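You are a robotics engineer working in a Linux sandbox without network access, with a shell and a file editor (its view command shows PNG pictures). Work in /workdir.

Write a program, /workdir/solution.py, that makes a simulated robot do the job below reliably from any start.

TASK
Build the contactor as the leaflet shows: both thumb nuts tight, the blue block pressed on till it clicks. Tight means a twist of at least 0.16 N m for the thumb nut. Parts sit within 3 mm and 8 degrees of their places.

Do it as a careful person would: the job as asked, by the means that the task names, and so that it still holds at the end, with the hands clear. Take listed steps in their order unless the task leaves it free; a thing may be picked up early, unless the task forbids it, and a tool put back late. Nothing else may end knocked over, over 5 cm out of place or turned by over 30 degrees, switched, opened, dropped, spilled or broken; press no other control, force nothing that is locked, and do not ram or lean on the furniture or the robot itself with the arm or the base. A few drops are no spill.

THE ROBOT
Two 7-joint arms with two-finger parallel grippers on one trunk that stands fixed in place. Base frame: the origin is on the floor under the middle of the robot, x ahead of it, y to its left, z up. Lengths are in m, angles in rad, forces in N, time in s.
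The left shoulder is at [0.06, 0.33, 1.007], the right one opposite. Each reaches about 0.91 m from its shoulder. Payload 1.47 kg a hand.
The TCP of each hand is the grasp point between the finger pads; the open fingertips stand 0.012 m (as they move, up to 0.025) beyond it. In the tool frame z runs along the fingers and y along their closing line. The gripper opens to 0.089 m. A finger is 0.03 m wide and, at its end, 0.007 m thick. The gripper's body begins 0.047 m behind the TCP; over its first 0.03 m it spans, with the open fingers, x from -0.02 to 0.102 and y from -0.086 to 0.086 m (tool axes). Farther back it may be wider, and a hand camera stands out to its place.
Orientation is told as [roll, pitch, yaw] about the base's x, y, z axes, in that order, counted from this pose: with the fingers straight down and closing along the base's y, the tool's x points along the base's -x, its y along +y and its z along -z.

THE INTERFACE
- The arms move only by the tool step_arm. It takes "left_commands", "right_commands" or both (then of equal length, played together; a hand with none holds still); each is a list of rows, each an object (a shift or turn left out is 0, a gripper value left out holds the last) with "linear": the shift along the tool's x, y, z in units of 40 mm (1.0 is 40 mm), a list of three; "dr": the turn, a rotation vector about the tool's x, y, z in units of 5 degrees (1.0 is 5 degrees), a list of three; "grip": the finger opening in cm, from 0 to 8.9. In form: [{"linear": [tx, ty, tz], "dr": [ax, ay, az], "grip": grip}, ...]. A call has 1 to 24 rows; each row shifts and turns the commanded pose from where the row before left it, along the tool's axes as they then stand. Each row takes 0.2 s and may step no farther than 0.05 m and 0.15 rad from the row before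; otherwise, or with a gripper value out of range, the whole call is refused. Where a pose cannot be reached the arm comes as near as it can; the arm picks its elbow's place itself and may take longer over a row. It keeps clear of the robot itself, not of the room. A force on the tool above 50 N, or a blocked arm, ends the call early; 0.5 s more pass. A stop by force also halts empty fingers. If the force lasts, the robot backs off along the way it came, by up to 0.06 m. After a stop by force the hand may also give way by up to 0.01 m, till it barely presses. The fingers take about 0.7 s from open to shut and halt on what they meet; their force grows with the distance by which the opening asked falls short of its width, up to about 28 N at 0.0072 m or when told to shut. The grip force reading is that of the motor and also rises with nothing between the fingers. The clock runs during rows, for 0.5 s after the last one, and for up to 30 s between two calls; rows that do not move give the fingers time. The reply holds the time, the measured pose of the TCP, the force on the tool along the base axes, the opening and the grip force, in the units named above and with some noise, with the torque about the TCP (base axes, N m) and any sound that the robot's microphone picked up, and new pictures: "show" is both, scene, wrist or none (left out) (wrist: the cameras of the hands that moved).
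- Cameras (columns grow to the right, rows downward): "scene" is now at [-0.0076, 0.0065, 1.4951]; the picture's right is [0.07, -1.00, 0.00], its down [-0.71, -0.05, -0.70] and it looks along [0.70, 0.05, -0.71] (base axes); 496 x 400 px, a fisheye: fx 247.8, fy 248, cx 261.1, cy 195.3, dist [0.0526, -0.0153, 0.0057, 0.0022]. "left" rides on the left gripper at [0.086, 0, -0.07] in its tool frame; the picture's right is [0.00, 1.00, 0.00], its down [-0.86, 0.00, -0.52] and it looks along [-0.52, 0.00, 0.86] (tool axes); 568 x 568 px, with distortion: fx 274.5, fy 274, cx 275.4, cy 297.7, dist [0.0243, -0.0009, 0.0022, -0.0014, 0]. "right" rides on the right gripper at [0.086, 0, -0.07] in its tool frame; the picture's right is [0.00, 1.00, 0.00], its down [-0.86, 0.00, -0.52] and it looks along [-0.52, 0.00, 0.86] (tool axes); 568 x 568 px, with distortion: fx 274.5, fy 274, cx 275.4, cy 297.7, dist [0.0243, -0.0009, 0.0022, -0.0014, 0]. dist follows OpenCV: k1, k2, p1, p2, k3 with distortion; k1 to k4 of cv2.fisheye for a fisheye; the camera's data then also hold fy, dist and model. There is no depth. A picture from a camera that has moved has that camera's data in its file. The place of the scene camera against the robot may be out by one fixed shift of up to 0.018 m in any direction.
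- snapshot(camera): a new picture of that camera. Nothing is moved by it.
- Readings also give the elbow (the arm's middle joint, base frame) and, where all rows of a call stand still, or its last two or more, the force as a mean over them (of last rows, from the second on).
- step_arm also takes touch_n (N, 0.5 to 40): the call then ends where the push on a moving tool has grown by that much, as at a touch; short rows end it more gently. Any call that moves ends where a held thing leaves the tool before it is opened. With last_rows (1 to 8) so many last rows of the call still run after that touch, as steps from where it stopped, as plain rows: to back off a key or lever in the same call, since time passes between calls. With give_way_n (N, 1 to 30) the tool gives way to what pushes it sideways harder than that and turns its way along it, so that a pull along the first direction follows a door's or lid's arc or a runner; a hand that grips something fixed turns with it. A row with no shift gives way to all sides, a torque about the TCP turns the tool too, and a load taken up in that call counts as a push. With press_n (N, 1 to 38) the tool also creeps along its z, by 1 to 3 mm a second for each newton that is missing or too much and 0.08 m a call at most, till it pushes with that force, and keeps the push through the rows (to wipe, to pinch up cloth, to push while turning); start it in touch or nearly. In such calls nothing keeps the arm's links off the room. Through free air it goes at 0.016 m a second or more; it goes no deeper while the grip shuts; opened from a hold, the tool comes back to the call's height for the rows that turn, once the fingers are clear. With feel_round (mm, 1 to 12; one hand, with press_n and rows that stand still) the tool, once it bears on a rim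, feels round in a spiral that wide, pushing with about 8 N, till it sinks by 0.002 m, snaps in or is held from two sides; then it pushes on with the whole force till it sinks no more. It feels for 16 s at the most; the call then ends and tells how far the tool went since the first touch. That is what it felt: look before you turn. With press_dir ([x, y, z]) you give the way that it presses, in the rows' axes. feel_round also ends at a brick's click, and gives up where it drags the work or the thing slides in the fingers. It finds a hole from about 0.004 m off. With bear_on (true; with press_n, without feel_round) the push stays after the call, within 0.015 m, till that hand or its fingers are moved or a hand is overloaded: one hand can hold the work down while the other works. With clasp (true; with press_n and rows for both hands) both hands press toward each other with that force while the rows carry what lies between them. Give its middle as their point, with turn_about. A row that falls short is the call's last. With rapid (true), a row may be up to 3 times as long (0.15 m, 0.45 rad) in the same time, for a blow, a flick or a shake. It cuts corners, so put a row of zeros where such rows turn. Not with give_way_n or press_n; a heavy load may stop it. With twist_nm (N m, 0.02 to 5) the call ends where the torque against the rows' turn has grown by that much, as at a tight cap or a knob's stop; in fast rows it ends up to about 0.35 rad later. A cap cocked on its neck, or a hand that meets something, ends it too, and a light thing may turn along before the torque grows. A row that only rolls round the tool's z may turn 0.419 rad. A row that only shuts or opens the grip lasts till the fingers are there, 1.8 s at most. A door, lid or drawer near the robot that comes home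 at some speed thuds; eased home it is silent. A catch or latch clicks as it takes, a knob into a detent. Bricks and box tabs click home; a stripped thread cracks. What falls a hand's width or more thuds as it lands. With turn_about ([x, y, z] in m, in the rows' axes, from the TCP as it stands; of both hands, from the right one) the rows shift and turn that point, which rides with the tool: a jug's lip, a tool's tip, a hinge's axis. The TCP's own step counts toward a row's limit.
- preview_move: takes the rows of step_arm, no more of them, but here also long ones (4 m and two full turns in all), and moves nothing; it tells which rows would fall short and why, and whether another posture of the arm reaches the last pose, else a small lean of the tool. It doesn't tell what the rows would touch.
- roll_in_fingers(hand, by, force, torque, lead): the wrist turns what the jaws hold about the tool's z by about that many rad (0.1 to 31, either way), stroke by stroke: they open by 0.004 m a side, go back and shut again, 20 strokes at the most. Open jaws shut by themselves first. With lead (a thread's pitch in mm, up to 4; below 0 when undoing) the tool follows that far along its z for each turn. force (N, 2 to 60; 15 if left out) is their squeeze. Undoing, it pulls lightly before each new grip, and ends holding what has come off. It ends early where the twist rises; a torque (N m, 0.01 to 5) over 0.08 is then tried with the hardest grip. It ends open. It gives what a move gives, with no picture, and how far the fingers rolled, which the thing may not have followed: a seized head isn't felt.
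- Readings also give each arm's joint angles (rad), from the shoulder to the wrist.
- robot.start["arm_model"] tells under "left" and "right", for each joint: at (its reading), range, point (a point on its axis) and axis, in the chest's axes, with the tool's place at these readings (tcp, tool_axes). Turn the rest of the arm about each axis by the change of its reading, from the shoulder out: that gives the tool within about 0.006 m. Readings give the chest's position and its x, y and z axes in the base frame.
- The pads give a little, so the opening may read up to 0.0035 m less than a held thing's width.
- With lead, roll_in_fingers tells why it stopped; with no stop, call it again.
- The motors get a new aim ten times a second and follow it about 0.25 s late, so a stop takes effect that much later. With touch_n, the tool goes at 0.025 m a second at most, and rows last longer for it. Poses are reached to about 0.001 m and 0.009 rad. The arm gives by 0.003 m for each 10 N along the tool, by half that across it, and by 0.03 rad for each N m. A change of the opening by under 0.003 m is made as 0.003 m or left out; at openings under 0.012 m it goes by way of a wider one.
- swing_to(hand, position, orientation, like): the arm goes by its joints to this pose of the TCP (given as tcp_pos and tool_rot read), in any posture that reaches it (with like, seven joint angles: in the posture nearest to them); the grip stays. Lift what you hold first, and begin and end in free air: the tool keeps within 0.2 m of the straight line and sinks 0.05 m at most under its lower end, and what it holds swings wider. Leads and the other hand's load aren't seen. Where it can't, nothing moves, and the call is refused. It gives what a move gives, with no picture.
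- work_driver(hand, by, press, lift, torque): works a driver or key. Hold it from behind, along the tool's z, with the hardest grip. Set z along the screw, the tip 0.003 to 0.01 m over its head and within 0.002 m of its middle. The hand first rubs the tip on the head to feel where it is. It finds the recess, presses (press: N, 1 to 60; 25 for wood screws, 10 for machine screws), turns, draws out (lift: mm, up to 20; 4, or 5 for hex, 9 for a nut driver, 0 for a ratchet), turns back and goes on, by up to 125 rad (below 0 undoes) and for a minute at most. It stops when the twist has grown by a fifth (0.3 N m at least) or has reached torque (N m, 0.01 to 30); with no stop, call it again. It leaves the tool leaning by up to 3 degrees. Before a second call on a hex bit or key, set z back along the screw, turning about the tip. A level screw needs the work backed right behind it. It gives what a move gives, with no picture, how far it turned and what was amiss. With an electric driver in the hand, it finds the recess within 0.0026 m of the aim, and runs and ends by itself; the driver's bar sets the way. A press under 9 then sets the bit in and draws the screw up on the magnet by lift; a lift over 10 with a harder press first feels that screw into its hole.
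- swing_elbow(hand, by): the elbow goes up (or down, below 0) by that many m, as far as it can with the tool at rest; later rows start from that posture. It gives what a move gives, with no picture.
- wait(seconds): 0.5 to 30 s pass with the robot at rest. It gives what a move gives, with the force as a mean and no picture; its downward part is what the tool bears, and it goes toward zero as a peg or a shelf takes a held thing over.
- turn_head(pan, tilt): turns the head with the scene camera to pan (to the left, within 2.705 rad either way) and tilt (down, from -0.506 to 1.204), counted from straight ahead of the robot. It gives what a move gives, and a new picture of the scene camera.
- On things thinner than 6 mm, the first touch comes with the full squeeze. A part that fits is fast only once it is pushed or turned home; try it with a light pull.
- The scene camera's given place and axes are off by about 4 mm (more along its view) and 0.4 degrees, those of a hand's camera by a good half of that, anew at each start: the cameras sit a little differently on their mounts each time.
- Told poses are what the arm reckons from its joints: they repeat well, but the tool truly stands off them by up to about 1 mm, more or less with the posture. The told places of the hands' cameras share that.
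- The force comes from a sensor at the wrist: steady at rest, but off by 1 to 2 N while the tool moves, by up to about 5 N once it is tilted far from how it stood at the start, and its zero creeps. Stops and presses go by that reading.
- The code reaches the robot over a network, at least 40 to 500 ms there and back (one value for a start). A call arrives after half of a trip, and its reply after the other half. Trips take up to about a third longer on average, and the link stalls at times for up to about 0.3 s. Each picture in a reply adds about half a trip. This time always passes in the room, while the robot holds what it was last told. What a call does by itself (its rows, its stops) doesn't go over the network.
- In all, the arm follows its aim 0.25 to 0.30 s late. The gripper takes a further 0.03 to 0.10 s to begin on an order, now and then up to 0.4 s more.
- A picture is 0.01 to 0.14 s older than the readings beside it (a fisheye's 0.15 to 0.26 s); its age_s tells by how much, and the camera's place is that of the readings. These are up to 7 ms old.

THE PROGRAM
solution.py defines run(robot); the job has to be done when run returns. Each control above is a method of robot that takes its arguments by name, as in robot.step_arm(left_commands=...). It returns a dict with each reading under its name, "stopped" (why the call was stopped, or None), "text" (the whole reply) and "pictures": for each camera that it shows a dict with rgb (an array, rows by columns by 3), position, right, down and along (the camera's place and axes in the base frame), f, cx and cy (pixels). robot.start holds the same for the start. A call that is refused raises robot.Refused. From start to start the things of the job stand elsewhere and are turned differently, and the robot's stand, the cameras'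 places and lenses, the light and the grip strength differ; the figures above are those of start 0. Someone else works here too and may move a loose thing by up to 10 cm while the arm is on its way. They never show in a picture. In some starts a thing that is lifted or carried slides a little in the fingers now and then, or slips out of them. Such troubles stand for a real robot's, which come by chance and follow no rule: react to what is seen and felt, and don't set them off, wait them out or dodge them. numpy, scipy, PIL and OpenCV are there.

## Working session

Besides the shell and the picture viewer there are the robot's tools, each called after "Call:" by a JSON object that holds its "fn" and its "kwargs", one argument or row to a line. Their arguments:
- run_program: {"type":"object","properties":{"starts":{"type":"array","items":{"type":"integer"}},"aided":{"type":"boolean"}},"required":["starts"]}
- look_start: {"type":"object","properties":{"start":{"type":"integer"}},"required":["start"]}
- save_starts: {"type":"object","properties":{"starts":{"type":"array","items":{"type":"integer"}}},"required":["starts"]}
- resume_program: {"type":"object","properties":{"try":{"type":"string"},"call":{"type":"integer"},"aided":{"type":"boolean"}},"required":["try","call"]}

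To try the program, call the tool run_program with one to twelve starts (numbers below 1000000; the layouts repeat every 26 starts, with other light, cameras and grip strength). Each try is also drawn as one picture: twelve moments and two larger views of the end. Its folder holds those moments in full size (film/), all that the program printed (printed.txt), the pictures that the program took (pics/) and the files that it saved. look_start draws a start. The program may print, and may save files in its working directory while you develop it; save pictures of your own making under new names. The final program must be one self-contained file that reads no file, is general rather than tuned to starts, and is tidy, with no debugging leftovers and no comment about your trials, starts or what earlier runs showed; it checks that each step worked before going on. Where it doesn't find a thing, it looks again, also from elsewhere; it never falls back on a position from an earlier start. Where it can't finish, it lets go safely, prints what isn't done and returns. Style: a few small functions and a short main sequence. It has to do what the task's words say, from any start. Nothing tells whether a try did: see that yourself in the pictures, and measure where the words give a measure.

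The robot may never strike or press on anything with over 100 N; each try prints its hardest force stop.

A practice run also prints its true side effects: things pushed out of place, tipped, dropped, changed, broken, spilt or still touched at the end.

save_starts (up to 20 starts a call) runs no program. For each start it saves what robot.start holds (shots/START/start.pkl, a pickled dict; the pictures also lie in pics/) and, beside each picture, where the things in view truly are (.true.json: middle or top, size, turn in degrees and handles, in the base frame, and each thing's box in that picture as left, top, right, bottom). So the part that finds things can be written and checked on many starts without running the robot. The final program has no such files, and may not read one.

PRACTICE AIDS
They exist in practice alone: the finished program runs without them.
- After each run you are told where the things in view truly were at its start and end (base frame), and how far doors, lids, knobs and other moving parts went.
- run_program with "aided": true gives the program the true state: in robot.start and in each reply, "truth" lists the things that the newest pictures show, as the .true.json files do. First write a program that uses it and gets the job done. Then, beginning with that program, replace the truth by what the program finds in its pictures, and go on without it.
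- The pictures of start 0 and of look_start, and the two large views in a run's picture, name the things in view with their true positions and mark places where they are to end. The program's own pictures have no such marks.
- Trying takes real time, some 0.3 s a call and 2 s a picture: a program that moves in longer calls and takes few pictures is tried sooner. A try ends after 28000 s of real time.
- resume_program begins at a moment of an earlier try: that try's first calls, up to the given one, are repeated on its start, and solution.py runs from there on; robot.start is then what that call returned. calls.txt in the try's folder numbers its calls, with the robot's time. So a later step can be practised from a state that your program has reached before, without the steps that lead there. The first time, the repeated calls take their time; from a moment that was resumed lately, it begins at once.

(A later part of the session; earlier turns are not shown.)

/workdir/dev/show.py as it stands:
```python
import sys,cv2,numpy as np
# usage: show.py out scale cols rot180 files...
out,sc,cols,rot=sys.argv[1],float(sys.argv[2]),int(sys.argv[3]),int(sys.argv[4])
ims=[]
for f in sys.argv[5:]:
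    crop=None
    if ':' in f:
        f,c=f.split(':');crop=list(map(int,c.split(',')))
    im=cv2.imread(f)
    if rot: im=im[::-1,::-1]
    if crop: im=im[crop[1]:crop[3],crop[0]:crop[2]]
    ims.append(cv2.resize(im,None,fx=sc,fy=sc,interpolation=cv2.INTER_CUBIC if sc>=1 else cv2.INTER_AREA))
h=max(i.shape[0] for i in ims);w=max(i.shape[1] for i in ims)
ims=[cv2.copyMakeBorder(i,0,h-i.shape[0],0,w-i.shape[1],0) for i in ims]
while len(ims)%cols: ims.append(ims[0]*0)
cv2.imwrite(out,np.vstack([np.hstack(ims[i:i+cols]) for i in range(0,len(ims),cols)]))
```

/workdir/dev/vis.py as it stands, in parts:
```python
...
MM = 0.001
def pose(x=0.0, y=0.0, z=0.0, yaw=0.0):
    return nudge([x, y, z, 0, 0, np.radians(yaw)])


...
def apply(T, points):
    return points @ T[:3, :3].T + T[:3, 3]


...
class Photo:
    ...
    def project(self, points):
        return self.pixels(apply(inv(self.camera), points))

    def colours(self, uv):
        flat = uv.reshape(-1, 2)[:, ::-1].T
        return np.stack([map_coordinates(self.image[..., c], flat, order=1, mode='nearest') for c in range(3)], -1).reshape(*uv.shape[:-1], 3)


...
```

View /workdir/start0/pics/000_scene.png

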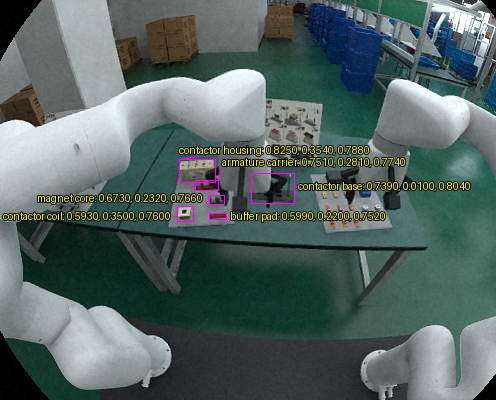

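```bash
cd /workdir && ls runs/009_start27/pics | head -50 && python3 dev/show.py pics/a.png 0.8 3 0 $(ls runs/009_start27/pics/*left.png | head -9)
```

```text
000_left.json
000_left.png
000_right.json
000_right.png
000_scene.json
000_scene.png
004_left.json
004_left.png
005_left.json
005_left.png
006_left.json
006_left.png
008_left.json
008_left.png
009_left.json
009_left.png
010_left.json
010_left.png
012_left.json
012_left.png
013_left.json
013_left.png
015_left.json
015_left.png
019_right.json
019_right.png
020_right.json
020_right.png
021_right.json
021_right.png
023_right.json
023_right.png
024_right.json
024_right.png
025_right.json
025_right.png
027_right.json
027_right.png
028_right.json
028_right.png
030_right.json
030_right.png
```

View /workdir/pics/a.png

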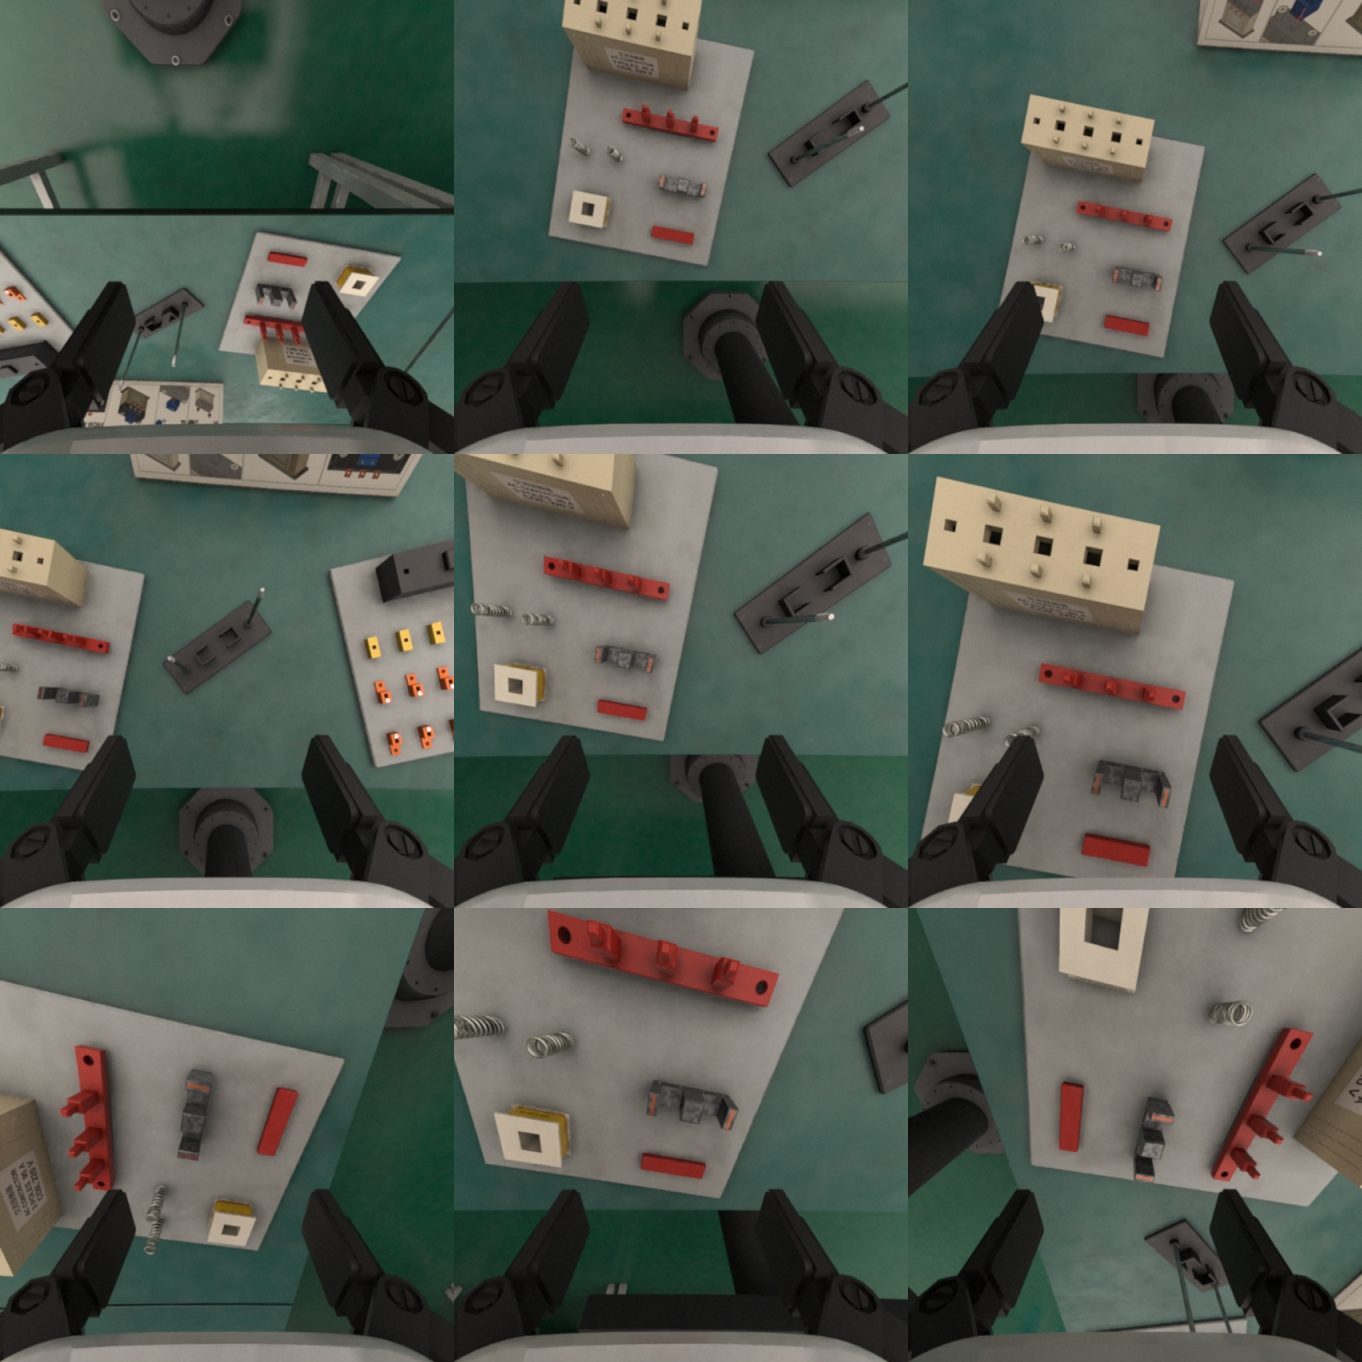

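```bash
cd /workdir && python3 dev/show.py pics/a.png 0.8 3 0 $(ls runs/009_start27/pics/*right.png | tail -9); python3 - <<'E'
import pickle
st,L=pickle.load(open('runs/009_start27/log.pkl','rb'))
print(st.keys())
for t in L[1][1]['truth']: print(t)
for t in L[10][1]['truth'][:3]: print(t)
E
cat runs/009_start27/calls.txt | head -8 | cut -c1-200
```

```text
dict_keys(['stopped', 'text', 'time_s', 'left_tcp_pos', 'left_tool_rot', 'left_wrist_force', 'left_moment', 'left_finger_gap', 'left_grasp_force', 'left_joint angles', 'left_elbow', 'right_tcp_pos', 'right_tool_rot', 'right_wrist_force', 'right_moment', 'right_finger_gap', 'right_grasp_force', 'right_joint angles', 'right_elbow', 'chest position', 'chest axes', 'head pan, tilt', 'truth', 'pictures', 'arm_model'])
{'name': 'contactor base', 'centre': [0.731, 0.033, 0.804], 'size': [0.176, 0.066, 0.128], 'yaw': -54.0, 'tilt': 0, 'foot_top_z': [0.74, 0.868]}
{'name': 'buffer pad', 'centre': [0.578, 0.271, 0.752], 'size': [0.067, 0.018, 0.008], 'yaw': -101.0, 'tilt': 0, 'foot_top_z': [0.748, 0.756]}
{'name': 'magnet core', 'centre': [0.652, 0.256, 0.766], 'size': [0.068, 0.018, 0.036], 'yaw': -101.0, 'tilt': 0, 'foot_top_z': [0.748, 0.784]}
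{'name': 'contactor coil', 'centre': [0.618, 0.395, 0.76], 'size': [0.049, 0.046, 0.024], 'yaw': -101.0, 'tilt': 0, 'foot_top_z': [0.748, 0.772]}
{'name': 'return spring', 'centre': [0.707, 0.403, 0.77], 'size': [0.013, 0.013, 0.044], 'yaw': -101.0, 'tilt': 0, 'foot_top_z': [0.748, 0.792]}
{'name': 'return spring', 'centre': [0.697, 0.354, 0.77], 'size': [0.013, 0.013, 0.044], 'yaw': -101.0, 'tilt': 0, 'foot_top_z': [0.748, 0.792]}
{'name': 'armature carrier', 'centre': [0.742, 0.274, 0.774], 'size': [0.141, 0.018, 0.052], 'yaw': -101.0, 'tilt': 0, 'foot_top_z': [0.748, 0.8]}
{'name': 'contactor housing', 'centre': [0.837, 0.316, 0.788], 'size': [0.15, 0.058, 0.08], 'yaw': -101.0, 'tilt': 0, 'foot_top_z': [0.748, 0.828]}
{'name': 'copper terminal', 'centre': [0.576, -0.248, 0.754], 'size': [0.014, 0.036, 0.011], 'yaw': 103.0, 'tilt': 0, 'foot_top_z': [0.748, 0.759]}
{'name': 'copper terminal', 'centre': [0.659, -0.229, 0.754], 'size': [0.014, 0.036, 0.011], 'yaw': -77.0, 'tilt': 0, 'foot_top_z': [0.748, 0.759]}
{'name': 'contact bridge', 'centre': [0.729, -0.213, 0.752], 'size': [0.014, 0.032, 0.009], 'yaw': -77.0, 'tilt': 0, 'foot_top_z': [0.748, 0.757]}
{'name': 'copper terminal', 'centre': [0.587, -0.297, 0.754], 'size': [0.014, 0.036, 0.011], 'yaw': 103.0, 'tilt': 0, 'foot_top_z': [0.748, 0.759]}
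{'name': 'copper terminal', 'centre': [0.67, -0.278, 0.754], 'size': [0.014, 0.036, 0.011], 'yaw': -77.0, 'tilt': 0, 'foot_top_z': [0.748, 0.759]}
{'name': 'contact bridge', 'centre': [0.74, -0.262, 0.752], 'size': [0.014, 0.032, 0.009], 'yaw': -77.0, 'tilt': 0, 'foot_top_z': [0.748, 0.757]}
{'name': 'copper terminal', 'centre': [0.598, -0.345, 0.754], 'size': [0.014, 0.036, 0.011], 'yaw': 103.0, 'tilt': 0, 'foot_top_z': [0.748, 0.759]}
{'name': 'copper terminal', 'centre': [0.681, -0.327, 0.754], 'size': [0.014, 0.036, 0.011], 'yaw': -77.0, 'tilt': 0, 'foot_top_z': [0.748, 0.759]}
{'name': 'contactor base', 'centre': [0.731, 0.033, 0.804], 'size': [0.176, 0.066, 0.128], 'yaw': -54.0, 'tilt': 0, 'foot_top_z': [0.74, 0.868]}
{'name': 'buffer pad', 'centre': [0.578, 0.271, 0.752], 'size': [0.067, 0.018, 0.008], 'yaw': -101.0, 'tilt': 0, 'foot_top_z': [0.748, 0.756]}
{'name': 'magnet core', 'centre': [0.652, 0.256, 0.766], 'size': [0.068, 0.018, 0.036], 'yaw': -101.0, 'tilt': 0, 'foot_top_z': [0.748, 0.784]}
1 3.6 s swing_to
2 7.5 s swing_to
3 9.7 s step_arm
4 11.1 s step_arm
5 13.5 s step_arm
6 16.2 s step_arm
7 17.8 s step_arm
8 21.1 s step_arm
```

View /workdir/pics/a.png

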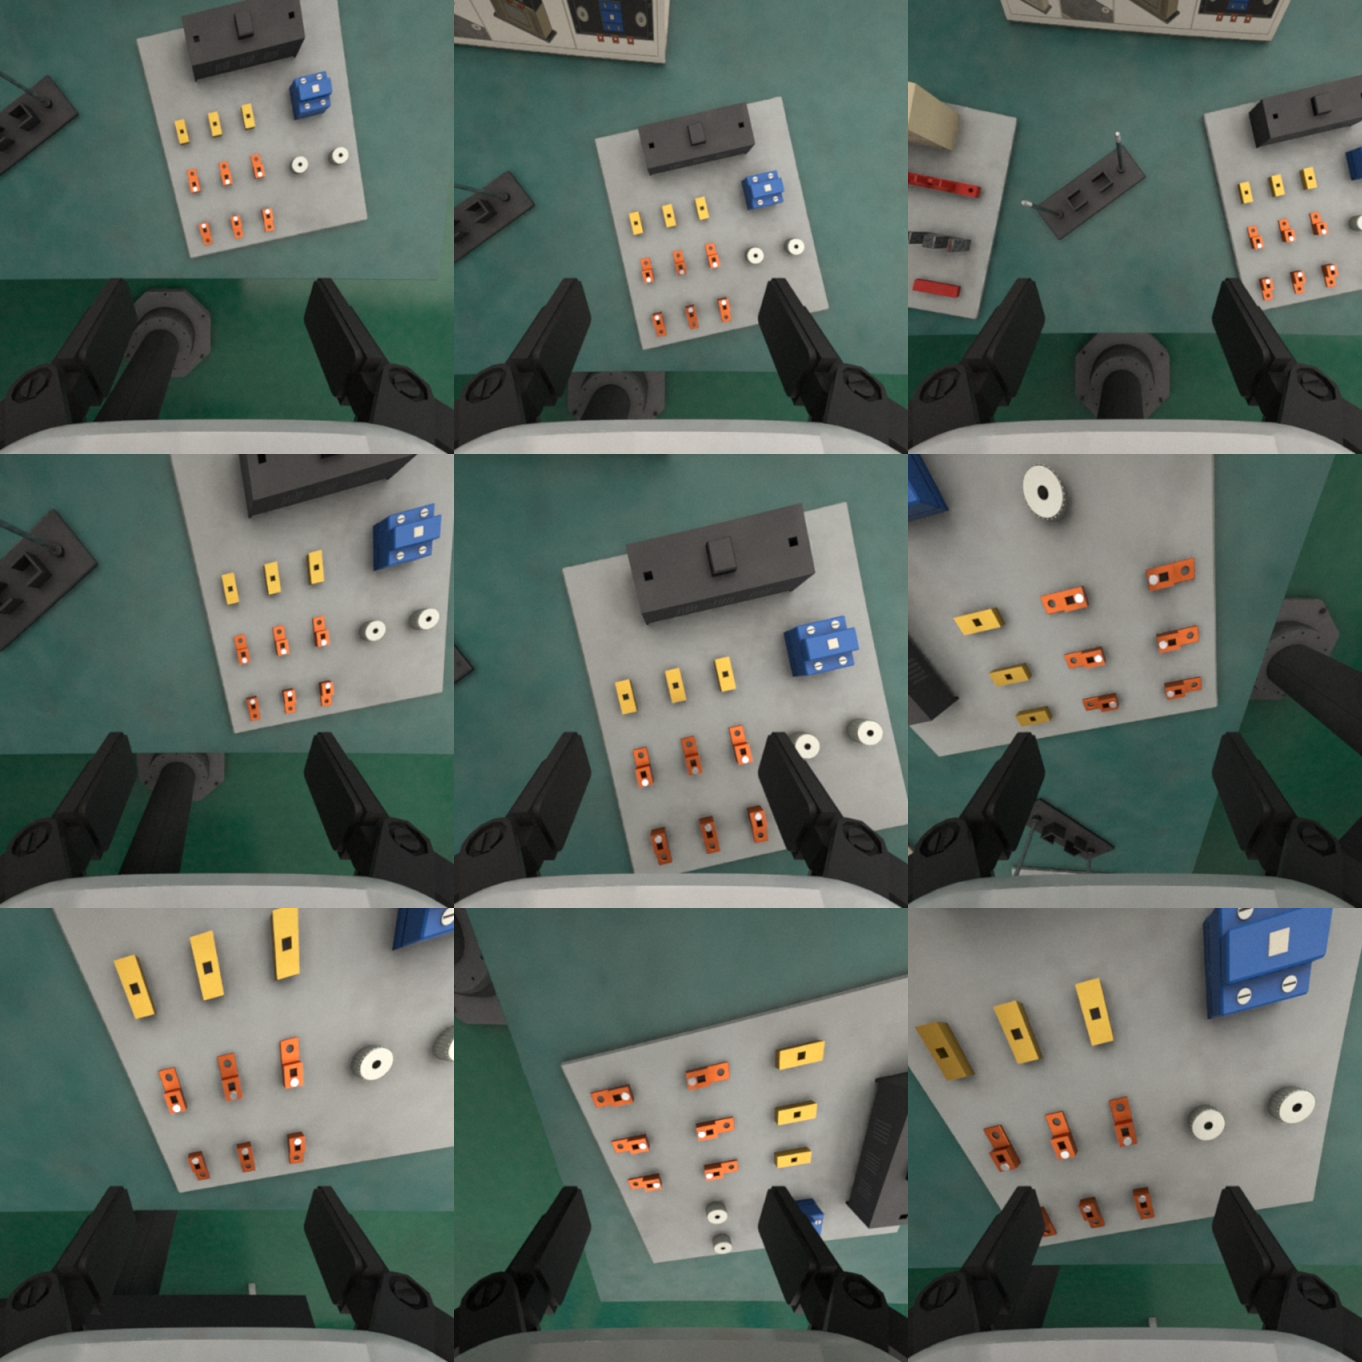

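```bash
cd /workdir && cat dev/e5.py dev/t3.py; head -c 5000 runs/008_start3/printed.txt; ls runs/008_start3
```

```text
def run(robot):
    R=Arm(robot,'right');LOG=[]
    swing(R,[0.58,-0.05,0.95],tool(0,0),[0.5,0,0,2,0,1,0])
    R.go([0.58,-0.0,0.86]);R.step([{}]*3)
    for ax in range(3):
        for d in [.2]*14+[-.2]*14:
            v=np.zeros(3);v[ax]=d/1000
            r=R.step([{'linear':list(R.R.T@v/.04)}],show='wrist');r['pictures']['right'].pop('rgb');LOG.append((v,r))
    pickle.dump((robot.start,LOG),open('log.pkl','wb'))
    print(robot.preview_move(right_commands=[{'linear':[0,0,.01]}]))
exec(open('dev/lib.py').read())
import glob
from scipy.optimize import least_squares
st,LOG=pickle.load(open(sorted(glob.glob('runs/*/log.pkl'))[-1],'rb'))
K=Kin(st,'right');p=st['pictures']['right']
Rm=K.R0.T@cam_R(p).T
c=np.zeros(3);q0=None
np.set_printoptions(precision=1,floatmode='fixed')
for v,r in LOG:
    c+=v*1000;R=cam_R(r['pictures']['right']).T@Rm.T
    def f(q):
        a,B,J,P=K.fk(q,True)
        return np.r_[a-r['right_tcp_pos'],Rot.from_matrix(B@R.T).as_rotvec(),P[3]-r['right_elbow']]
    q=least_squares(f,r['right_joint angles']).x
    if q0 is None:q0=q;p0=np.array(r['right_tcp_pos'])
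    print(round(c.sum(),1),(np.array(r['right_tcp_pos'])-p0)*1000,(q-q0)*1000)
{'stopped': None, 'text': 'every row is in reach', 'every row is in reach': '', 'truth': [{'name': 'contactor base', 'centre': [0.761, 0.0, 0.804], 'size': [0.176, 0.066, 0.128], 'yaw': -92.0, 'tilt': 0, 'foot_top_z': [0.74, 0.868]}, {'name': 'buffer pad', 'centre': [0.584, 0.196, 0.752], 'size': [0.067, 0.018, 0.008], 'yaw': -90.0, 'tilt': 0, 'foot_top_z': [0.748, 0.756]}, {'name': 'magnet core', 'centre': [0.659, 0.196, 0.766], 'size': [0.068, 0.018, 0.036], 'yaw': -90.0, 'tilt': 0, 'foot_top_z': [0.748, 0.784]}, {'name': 'contactor coil', 'centre': [0.599, 0.326, 0.76], 'size': [0.049, 0.046, 0.024], 'yaw': -90.0, 'tilt': 0, 'foot_top_z': [0.748, 0.772]}, {'name': 'return spring', 'centre': [0.684, 0.351, 0.77], 'size': [0.013, 0.013, 0.044], 'yaw': -90.0, 'tilt': 0, 'foot_top_z': [0.748, 0.792]}, {'name': 'armature carrier', 'centre': [0.744, 0.231, 0.774], 'size': [0.141, 0.018, 0.052], 'yaw': -90.0, 'tilt': 0, 'foot_top_z': [0.748, 0.8]}, {'name': 'contactor housing', 'centre': [0.829, 0.292, 0.788], 'size': [0.15, 0.058, 0.08], 'yaw': -90.0, 'tilt': 0, 'foot_top_z': [0.748, 0.828]}, {'name': 'copper terminal', 'centre': [0.574, -0.16, 0.754], 'size': [0.014, 0.036, 0.011], 'yaw': 90.0, 'tilt': 0, 'foot_top_z': [0.748, 0.759]}, {'name': 'copper terminal', 'centre': [0.658, -0.16, 0.754], 'size': [0.014, 0.036, 0.011], 'yaw': -90.0, 'tilt': 0, 'foot_top_z': [0.748, 0.759]}, {'name': 'copper terminal', 'centre': [0.574, -0.21, 0.754], 'size': [0.014, 0.036, 0.011], 'yaw': 90.0, 'tilt': 0, 'foot_top_z': [0.748, 0.759]}, {'name': 'copper terminal', 'centre': [0.658, -0.21, 0.754], 'size': [0.014, 0.036, 0.011], 'yaw': -90.0, 'tilt': 0, 'foot_top_z': [0.748, 0.759]}, {'name': 'contact bridge',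 'centre': [0.73, -0.21, 0.752], 'size': [0.014, 0.032, 0.009], 'yaw': -90.0, 'tilt': 0, 'foot_top_z': [0.748, 0.757]}, {'name': 'copper terminal', 'centre': [0.574, -0.26, 0.754], 'size': [0.014, 0.036, 0.011], 'yaw': 90.0, 'tilt': 0, 'foot_top_z': [0.748, 0.759]}, {'name': 'copper terminal', 'centre': [0.658, -0.26, 0.754], 'size': [0.014, 0.036, 0.011], 'yaw': -90.0, 'tilt': 0, 'foot_top_z': [0.748, 0.759]}, {'name': 'contact bridge', 'centre': [0.73, -0.26, 0.752], 'size': [0.014, 0.032, 0.009], 'yaw': -90.0, 'tilt': 0, 'foot_top_z': [0.748, 0.757]}, {'name': 'arc cover', 'centre': [0.825, -0.27, 0.769], 'size': [0.15, 0.058, 0.043], 'yaw': -90.0, 'tilt': 0, 'foot_top_z': [0.748, 0.791]}], 'pictures': {}}
calls.txt
film
film.png
log.pkl
pics
printed.txt
solution.py
```

```bash
cd /workdir && python3 - <<'E'
import pickle,numpy as np
st,LOG=pickle.load(open('runs/008_start3/log.pkl','rb'))
c=np.zeros(3);last=None
for v,r in LOG:
    c+=v*1000;p=np.array(r['right_tcp_pos'])*1000
    if last is None or abs(p-last).max()>.25: print(c.round(1),p.round(1),r['right_tool_rot']);last=p
print({k:v for k,v in r.items() if k not in('truth','pictures','text')})
E
```

```text
[0.2 0.  0. ] [ 5.799e+02 -4.000e-01  8.608e+02] [0.0, 0.002, -3.14]
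[0.6 0.  0. ] [5.812e+02 1.000e-01 8.606e+02] [0.0, 0.002, -3.14]
[1.6 0.  0. ] [ 5.824e+02 -3.000e-01  8.609e+02] [0.0, 0.002, -3.14]
[2.6 0.  0. ] [ 5.832e+02 -5.000e-01  8.607e+02] [0.0, 0.002, -3.14]
[2.2 0.  0. ] [ 5.820e+02 -2.000e-01  8.605e+02] [0.0, 0.002, -3.14]
[1. 0. 0.] [5.811e+02 2.000e-01 8.604e+02] [0.0, 0.002, -3.14]
[0. 0. 0.] [ 5.798e+02 -5.000e-01  8.606e+02] [0.0, 0.002, -3.14]
[0.  0.4 0. ] [5.801e+02 5.000e-01 8.609e+02] [0.0, 0.002, -3.14]
[0.  1.4 0. ] [580.7   1.6 860.6] [0.0, 0.002, -3.14]
[0.  2.4 0. ] [579.9   2.6 860.8] [0.0, 0.002, -3.14]
[0. 2. 0.] [580.6   1.1 860.5] [0.0, 0.002, -3.14]
[0. 1. 0.] [5.801e+02 3.000e-01 8.605e+02] [0.0, 0.002, -3.14]
[0.  0.  0.6] [ 5.799e+02 -8.000e-01  8.618e+02] [0.0, 0.002, -3.14]
[0.  0.  0.8] [ 5.798e+02 -7.000e-01  8.615e+02] [0.0, 0.002, -3.14]
[0.  0.  1.6] [ 5.796e+02 -6.000e-01  8.627e+02] [0.0, 0.002, -3.14]
[0.  0.  2.6] [5.803e+02 3.000e-01 8.636e+02] [0.0, 0.002, -3.14]
[0.  0.  2.2] [5.799e+02 2.000e-01 8.624e+02] [0.0, 0.002, -3.14]
[0. 0. 1.] [5.799e+02 3.000e-01 8.612e+02] [0.0, 0.002, -3.14]
[0. 0. 0.] [5.799e+02 1.000e-01 8.603e+02] [0.0, 0.002, -3.14]
{'stopped': None, 'time_s': 86.4, 'left_tcp_pos': [0.4549, 0.0822, 1.0499], 'left_tool_rot': [0.0, 0.0, 0.0], 'left_wrist_force': [-0.2, -0.1, 0.4], 'left_moment': [0.01, -0.03, 0.0], 'left_finger_gap': 0.0888, 'left_grasp_force': 0.1, 'left_joint angles': [0.506, -0.045, 0.052, 1.854, 0.002, 1.333, -2.583], 'left_elbow': [0.093, 0.309, 1.302], 'right_tcp_pos': [0.5799, 0.0001, 0.8603], 'right_tool_rot': [0.0, 0.002, -3.14], 'right_wrist_force': [-0.1, -0.1, -0.2], 'right_moment': [0.01, -0.02, 0.0], 'right_finger_gap': 0.0888, 'right_grasp_force': 0.0, 'right_joint angles': [0.642, 0.597, -0.096, 1.527, 0.061, 1.019, 0.527], 'right_elbow':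 [0.2291, -0.2099, 1.22], "right joints allow a turn about the tool's z of": [0.349, -4.014], 'chest position': [0.0001, 0.0, 1.0071], 'chest axes': [[1.0, 0.0, 0.0], [0.0, 1.0, 0.0], [0.0, 0.0, 1.0]], 'head pan, tilt': [-0.375, 0.709]}
```

```bash
cd /workdir && python3 - <<'E'
import pickle
CAL,PO,DV,P=pickle.load(open('dev/fit.pkl','rb'))
for k in P: print(k,' '.join(f'{a}={b:.2f}' for a,b in P[k].items()))
E
python3 dev/show.py pics/a.png 0.6 4 0 runs/009_start*/pics/005_left.png runs/009_start*/pics/020_right.png
```

```text
base L=174.68 W=65.58 h=6.16 t=2.61 iw=19.55 il=69.31 wh=22.17 gap=24.06 cd=13.53 ch=6.91 sx=61.94 sd=5.80 top=126.50
pad L=66.90 W=17.77 h=6.58
core L=67.96 W=17.83 h=10.43 cw=15.96 ow=7.84 top=35.73 sw=2.13 sx=30.07
coil L=49.22 W=46.18 t=2.39 h=23.75 hl=17.11 hw=19.08
carrier L=140.79 W=17.74 z0=4.28 z1=13.78 pl=10.01 pw=9.95 z2=38.56 px=34.05 nl=4.96 nw=4.97 top=50.87 hd=7.22 sx=62.04
housing L=150.24 W=58.21 h=71.98 pl=11.67 pw=11.68 px=34.03 nl=5.10 nw=6.10 top=78.98 ny=18.54 hl=7.26 hw=7.33 sx=62.10
terminal W=13.99 bl=18.11 ll=17.30 h=9.96 t=2.45 hl=5.71 hw=6.74 hy=-6.52 dd=6.57 dz=10.99 dy=-14.05 ed=5.80 ey=10.46
bridge L=14.08 W=31.97 h=9.02 hl=5.72 hw=5.76
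cover L=149.57 W=57.93 z0=4.56 h=36.02 bl=20.01 bw=26.01 top=41.71 hl=7.36 hw=7.38 sx=61.85
block L=43.74 W=45.83 h=23.36 bl=43.77 bw=19.44 top=30.69 q=8.17 qz=32.66 d=6.83 dz=25.02 sx=10.98 sy=16.48
nut d=22.83 h=13.95 hd=6.27
```

View /workdir/pics/a.png

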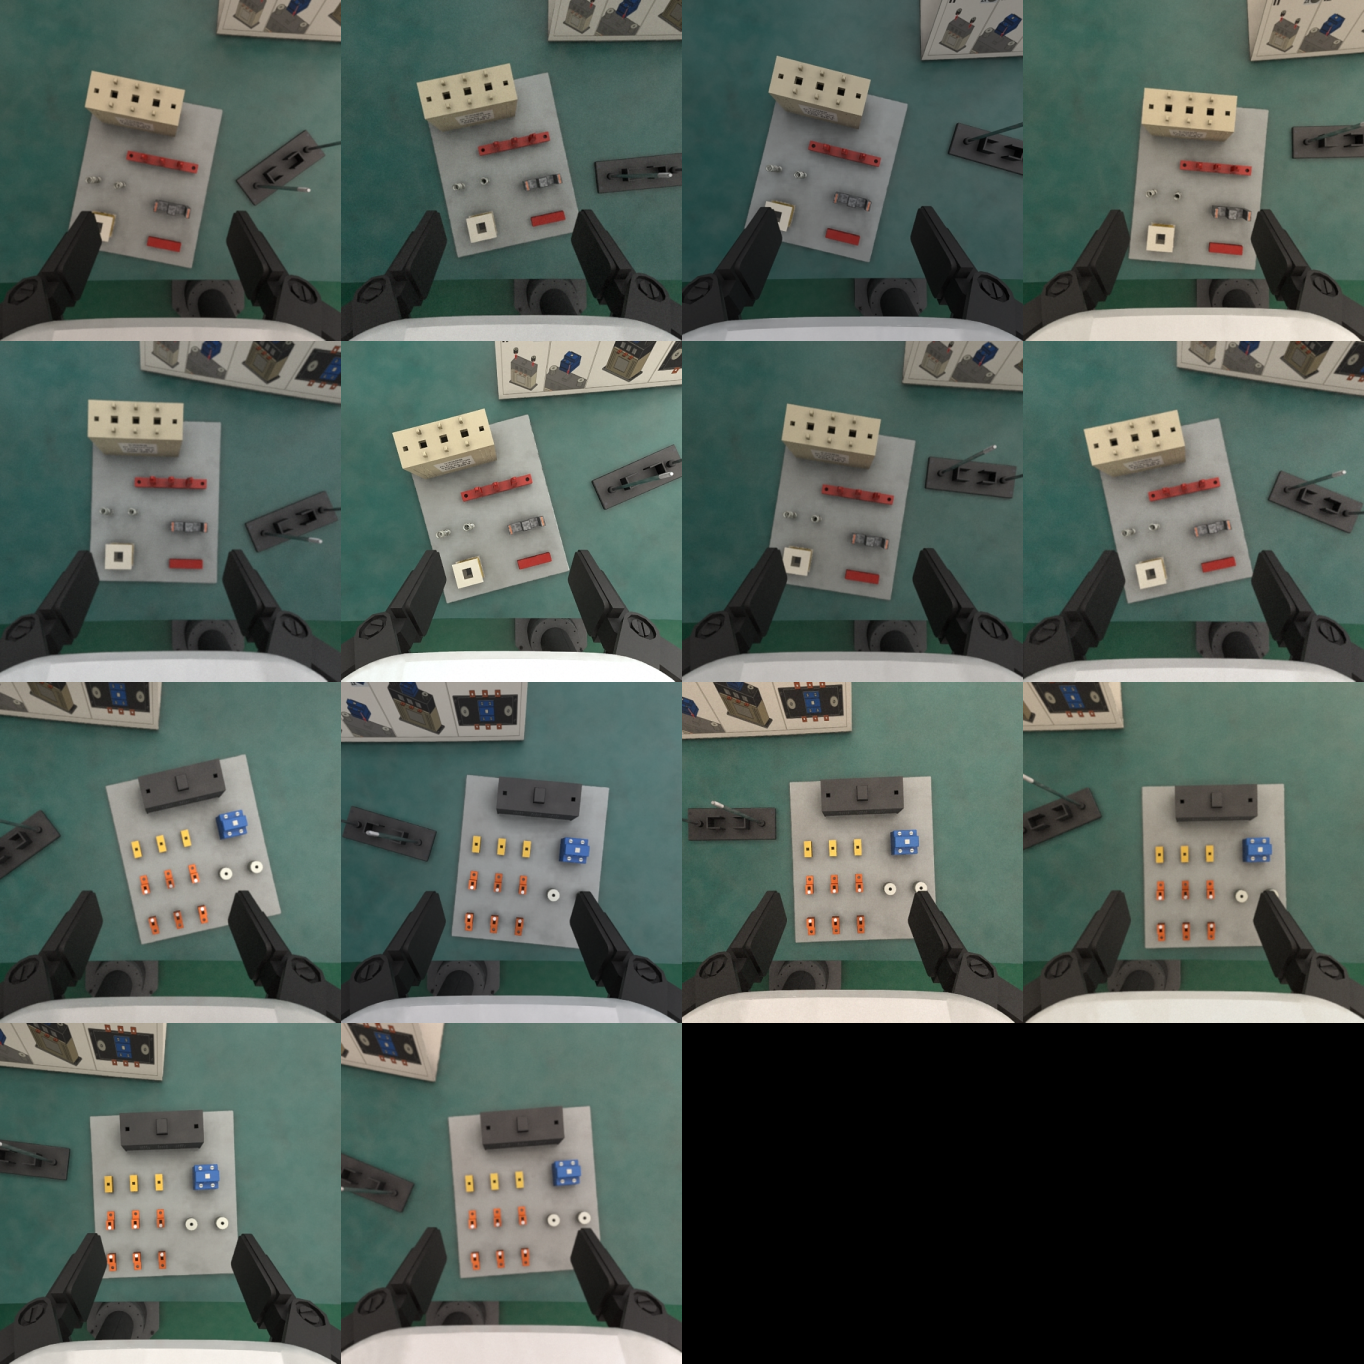

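```bash
cd /workdir && cat > dev/data.py <<'E'
import pickle,glob,sys
import numpy as np
NAMES={'contactor base':'base','buffer pad':'pad','magnet core':'core','contactor coil':'coil','return spring':'spring','armature carrier':'carrier','contactor housing':'housing','copper terminal':'terminal','contact bridge':'bridge','arc cover':'cover','thumb nut':'nut','auxiliary block':'block'}
def truths(replies):
    out=[]
    for r in replies:
        for t in r.get('truth',[]):
            k=NAMES.get(t['name'])
            if k is None: continue
            if not any(k==o[0] and np.hypot(o[1]-t['centre'][0],o[2]-t['centre'][1])<.004 for o in out):
                out.append((k,t['centre'][0],t['centre'][1],t['foot_top_z'][0],t['yaw']))
    return out
def load(s):
    st,L=pickle.load(open(f'runs/009_start{s}/log.pkl','rb'))
    return st,L,truths([r for h,r in L])
STARTS=(27,31,32,35,40,44,46,47)
E
cat > dev/t6.py <<'E'
import sys;sys.path.insert(0,'dev')
from vis import *
from data import *
np.set_printoptions(precision=2,suppress=True,linewidth=150)
probe=dict(base=[(0,22,6),(50,-22,6)],pad=[(0,0,7)],core=[(0,0,36),(16,0,10)],coil=[(16,16,24)],carrier=[(17,0,14),(-50,0,14)],housing=[(17,0,72),(0,-29,10)],terminal=[(5,-6,10),(0,4,3)],bridge=[(0,10,9)],cover=[(35,0,36),(0,-29,20)],nut=[(7,0,14)],block=[(13,0,31),(0,17,23)],spring=[(0,-30,0),(0,30,0),(-150,0,-8)])
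C={}
for s in STARTS:
    st,L,TR=load(s);print(s,len(TR),[np.median(L[i][1]['pictures'][L[i][0]]['rgb'][548:562,200:360].reshape(-1,3),0) for i in(1,6,10,15)])
    for h,r in L:
        ph=Photo(r['pictures'][h]);w=np.median(ph.rgb[548:562,200:360].reshape(-1,3),0)
        for k,x,y,z,yaw in TR:
            for j,p in enumerate(probe[k]):
                P=apply(pose(x,y,z,yaw),np.array([p])*MM);uv=ph.project(P)
                d=P[0]-ph.camera[:3,3]
                if (uv>10).all() and (uv<[558,330]).all() and np.hypot(d[0],d[1])<-.6*d[2]: C.setdefault((k,j),[]).append(np.log(ph.colours(uv)[0]+8)-np.log(w+8))
for k,v in C.items():
    v=np.array(v);f=np.c_[v.max(1),v[:,0]-v[:,1],v[:,1]-v[:,2]];print(k,len(v),*np.percentile(f,[5,50,95],axis=0).T)
E
python3 dev/t6.py
```

```text
27 16 [array([187., 178., 170.]), array([148., 141., 134.]), array([201., 196., 190.]), array([158., 158., 153.])]
31 17 [array([200., 200., 195.]), array([151., 151., 146.]), array([237., 241., 238.]), array([176., 182., 179.])]
32 17 [array([180., 179., 181.]), array([159., 159., 160.]), array([197., 195., 198.]), array([152., 153., 154.])]
35 17 [array([229., 220., 207.]), array([198., 190., 177.]), array([237., 225., 213.]), array([196., 187., 175.])]
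40 18 [array([207., 207., 207.]), array([162., 162., 161.]), array([199., 208., 212.]), array([152., 161., 164.])]
44 17 [array([255., 255., 255.]), array([225., 224., 216.]), array([228., 224., 214.]), array([217., 208., 194.])]
46 17 [array([192., 188., 185.]), array([153., 150., 145.]), array([244., 238., 230.]), array([173., 171., 164.])]
47 16 [array([224., 219., 214.]), array([171., 165., 160.]), array([231., 220., 214.]), array([184., 177., 170.])]
('pad', 0) 32 [-0.38 -0.27  0.08] [0.98 1.02 1.07] [0.06 0.08 0.11]
('core', 0) 37 [-0.81 -0.53 -0.32] [-0.01 -0.    0.02] [-0.02 -0.    0.02]
('core', 1) 42 [-0.91 -0.59 -0.26] [-0.01  0.01  0.15] [-0.02 -0.01  0.08]
('coil', 0) 24 [-0.03  0.06  0.66] [0.03 0.04 0.07] [0.04 0.08 0.1 ]
('spring', 0) 75 [-0.44 -0.31  0.24] [-0.03 -0.01  0.02] [-0.01  0.02  0.04]
('spring', 1) 94 [-0.43 -0.31  0.26] [-0.02 -0.01  0.02] [-0.02  0.01  0.04]
('carrier', 0) 42 [-0.48 -0.35 -0.13] [0.7  0.75 0.98] [0.04 0.06 0.1 ]
('carrier', 1) 44 [-0.5  -0.35 -0.17] [0.73 0.8  0.91] [0.04 0.07 0.11]
('housing', 0) 8 [-0.12 -0.08  0.  ] [0.05 0.06 0.07] [0.16 0.16 0.19]
('housing', 1) 19 [-0.98 -0.79 -0.59] [0.03 0.06 0.08] [0.07 0.11 0.18]
('base', 0) 17 [-1.1  -1.04 -0.92] [-0.    0.01  0.04] [-0.01  0.01  0.03]
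('base', 1) 22 [-1.17 -1.05 -0.94] [0.   0.01 0.03] [-0.    0.01  0.04]
('terminal', 0) 198 [-0.91 -0.12  0.54] [0.08 0.58 0.77] [0.04 0.45 0.67]
('terminal', 1) 206 [-0.1   0.08  0.68] [0.53 0.66 0.74] [0.45 0.6  0.67]
('bridge', 0) 131 [-0.03  0.09  0.33] [0.08 0.19 0.22] [0.66 0.77 0.81]
('spring', 2) 4 [-0.84 -0.8  -0.73] [-0.43 -0.41 -0.37] [0.04 0.05 0.06]
('cover', 0) 2 [-1.   -0.99 -0.98] [0.01 0.01 0.01] [-0.01 -0.    0.  ]
('cover', 1) 3 [-1.48 -1.46 -1.42] [-0.02 -0.02 -0.02] [-0.03 -0.02 -0.01]
```

```bash
cd /workdir && cat > dev/t5.py <<'E'
import sys;sys.path.insert(0,'dev')
from vis import *
from data import *
rows=[]
for s in (27,32,40,44):
    st,L,TR=load(s);a=[];b=[]
    sp=[t for t in TR if t[0]=='spring']
    sp.sort(key=lambda t:t[2])
    for i in (0,1,3,4,6,7,8):
        h,r=L[i];ph=Photo(r['pictures'][h])
        uv=ph.project(np.array([[sp[0][1],sp[0][2],.77]]))[0]
        g=np.log(ph.image.mean(2)+8)
        k=cv2.getStructuringElement(cv2.MORPH_ELLIPSE,(9,9))
        t=cv2.morphologyEx(g,cv2.MORPH_CLOSE,k)-cv2.morphologyEx(g,cv2.MORPH_OPEN,k)
        t=cv2.morphologyEx(t,cv2.MORPH_CLOSE,k)
        c=tuple(map(float,uv.round()+.5))
        a.append(cv2.getRectSubPix(ph.rgb[:,:,::-1].copy(),(90,80),c));b.append(cv2.cvtColor(np.clip(cv2.getRectSubPix(t,(90,80),c)*500,0,255).astype(np.uint8),cv2.COLOR_GRAY2BGR))
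    rows+=[np.hstack(a),np.hstack(b)]
cv2.imwrite('pics/a.png',cv2.resize(np.vstack(rows),None,fx=2,fy=2,interpolation=cv2.INTER_CUBIC))
E
python3 dev/t5.py
```

```text
(no output)
```

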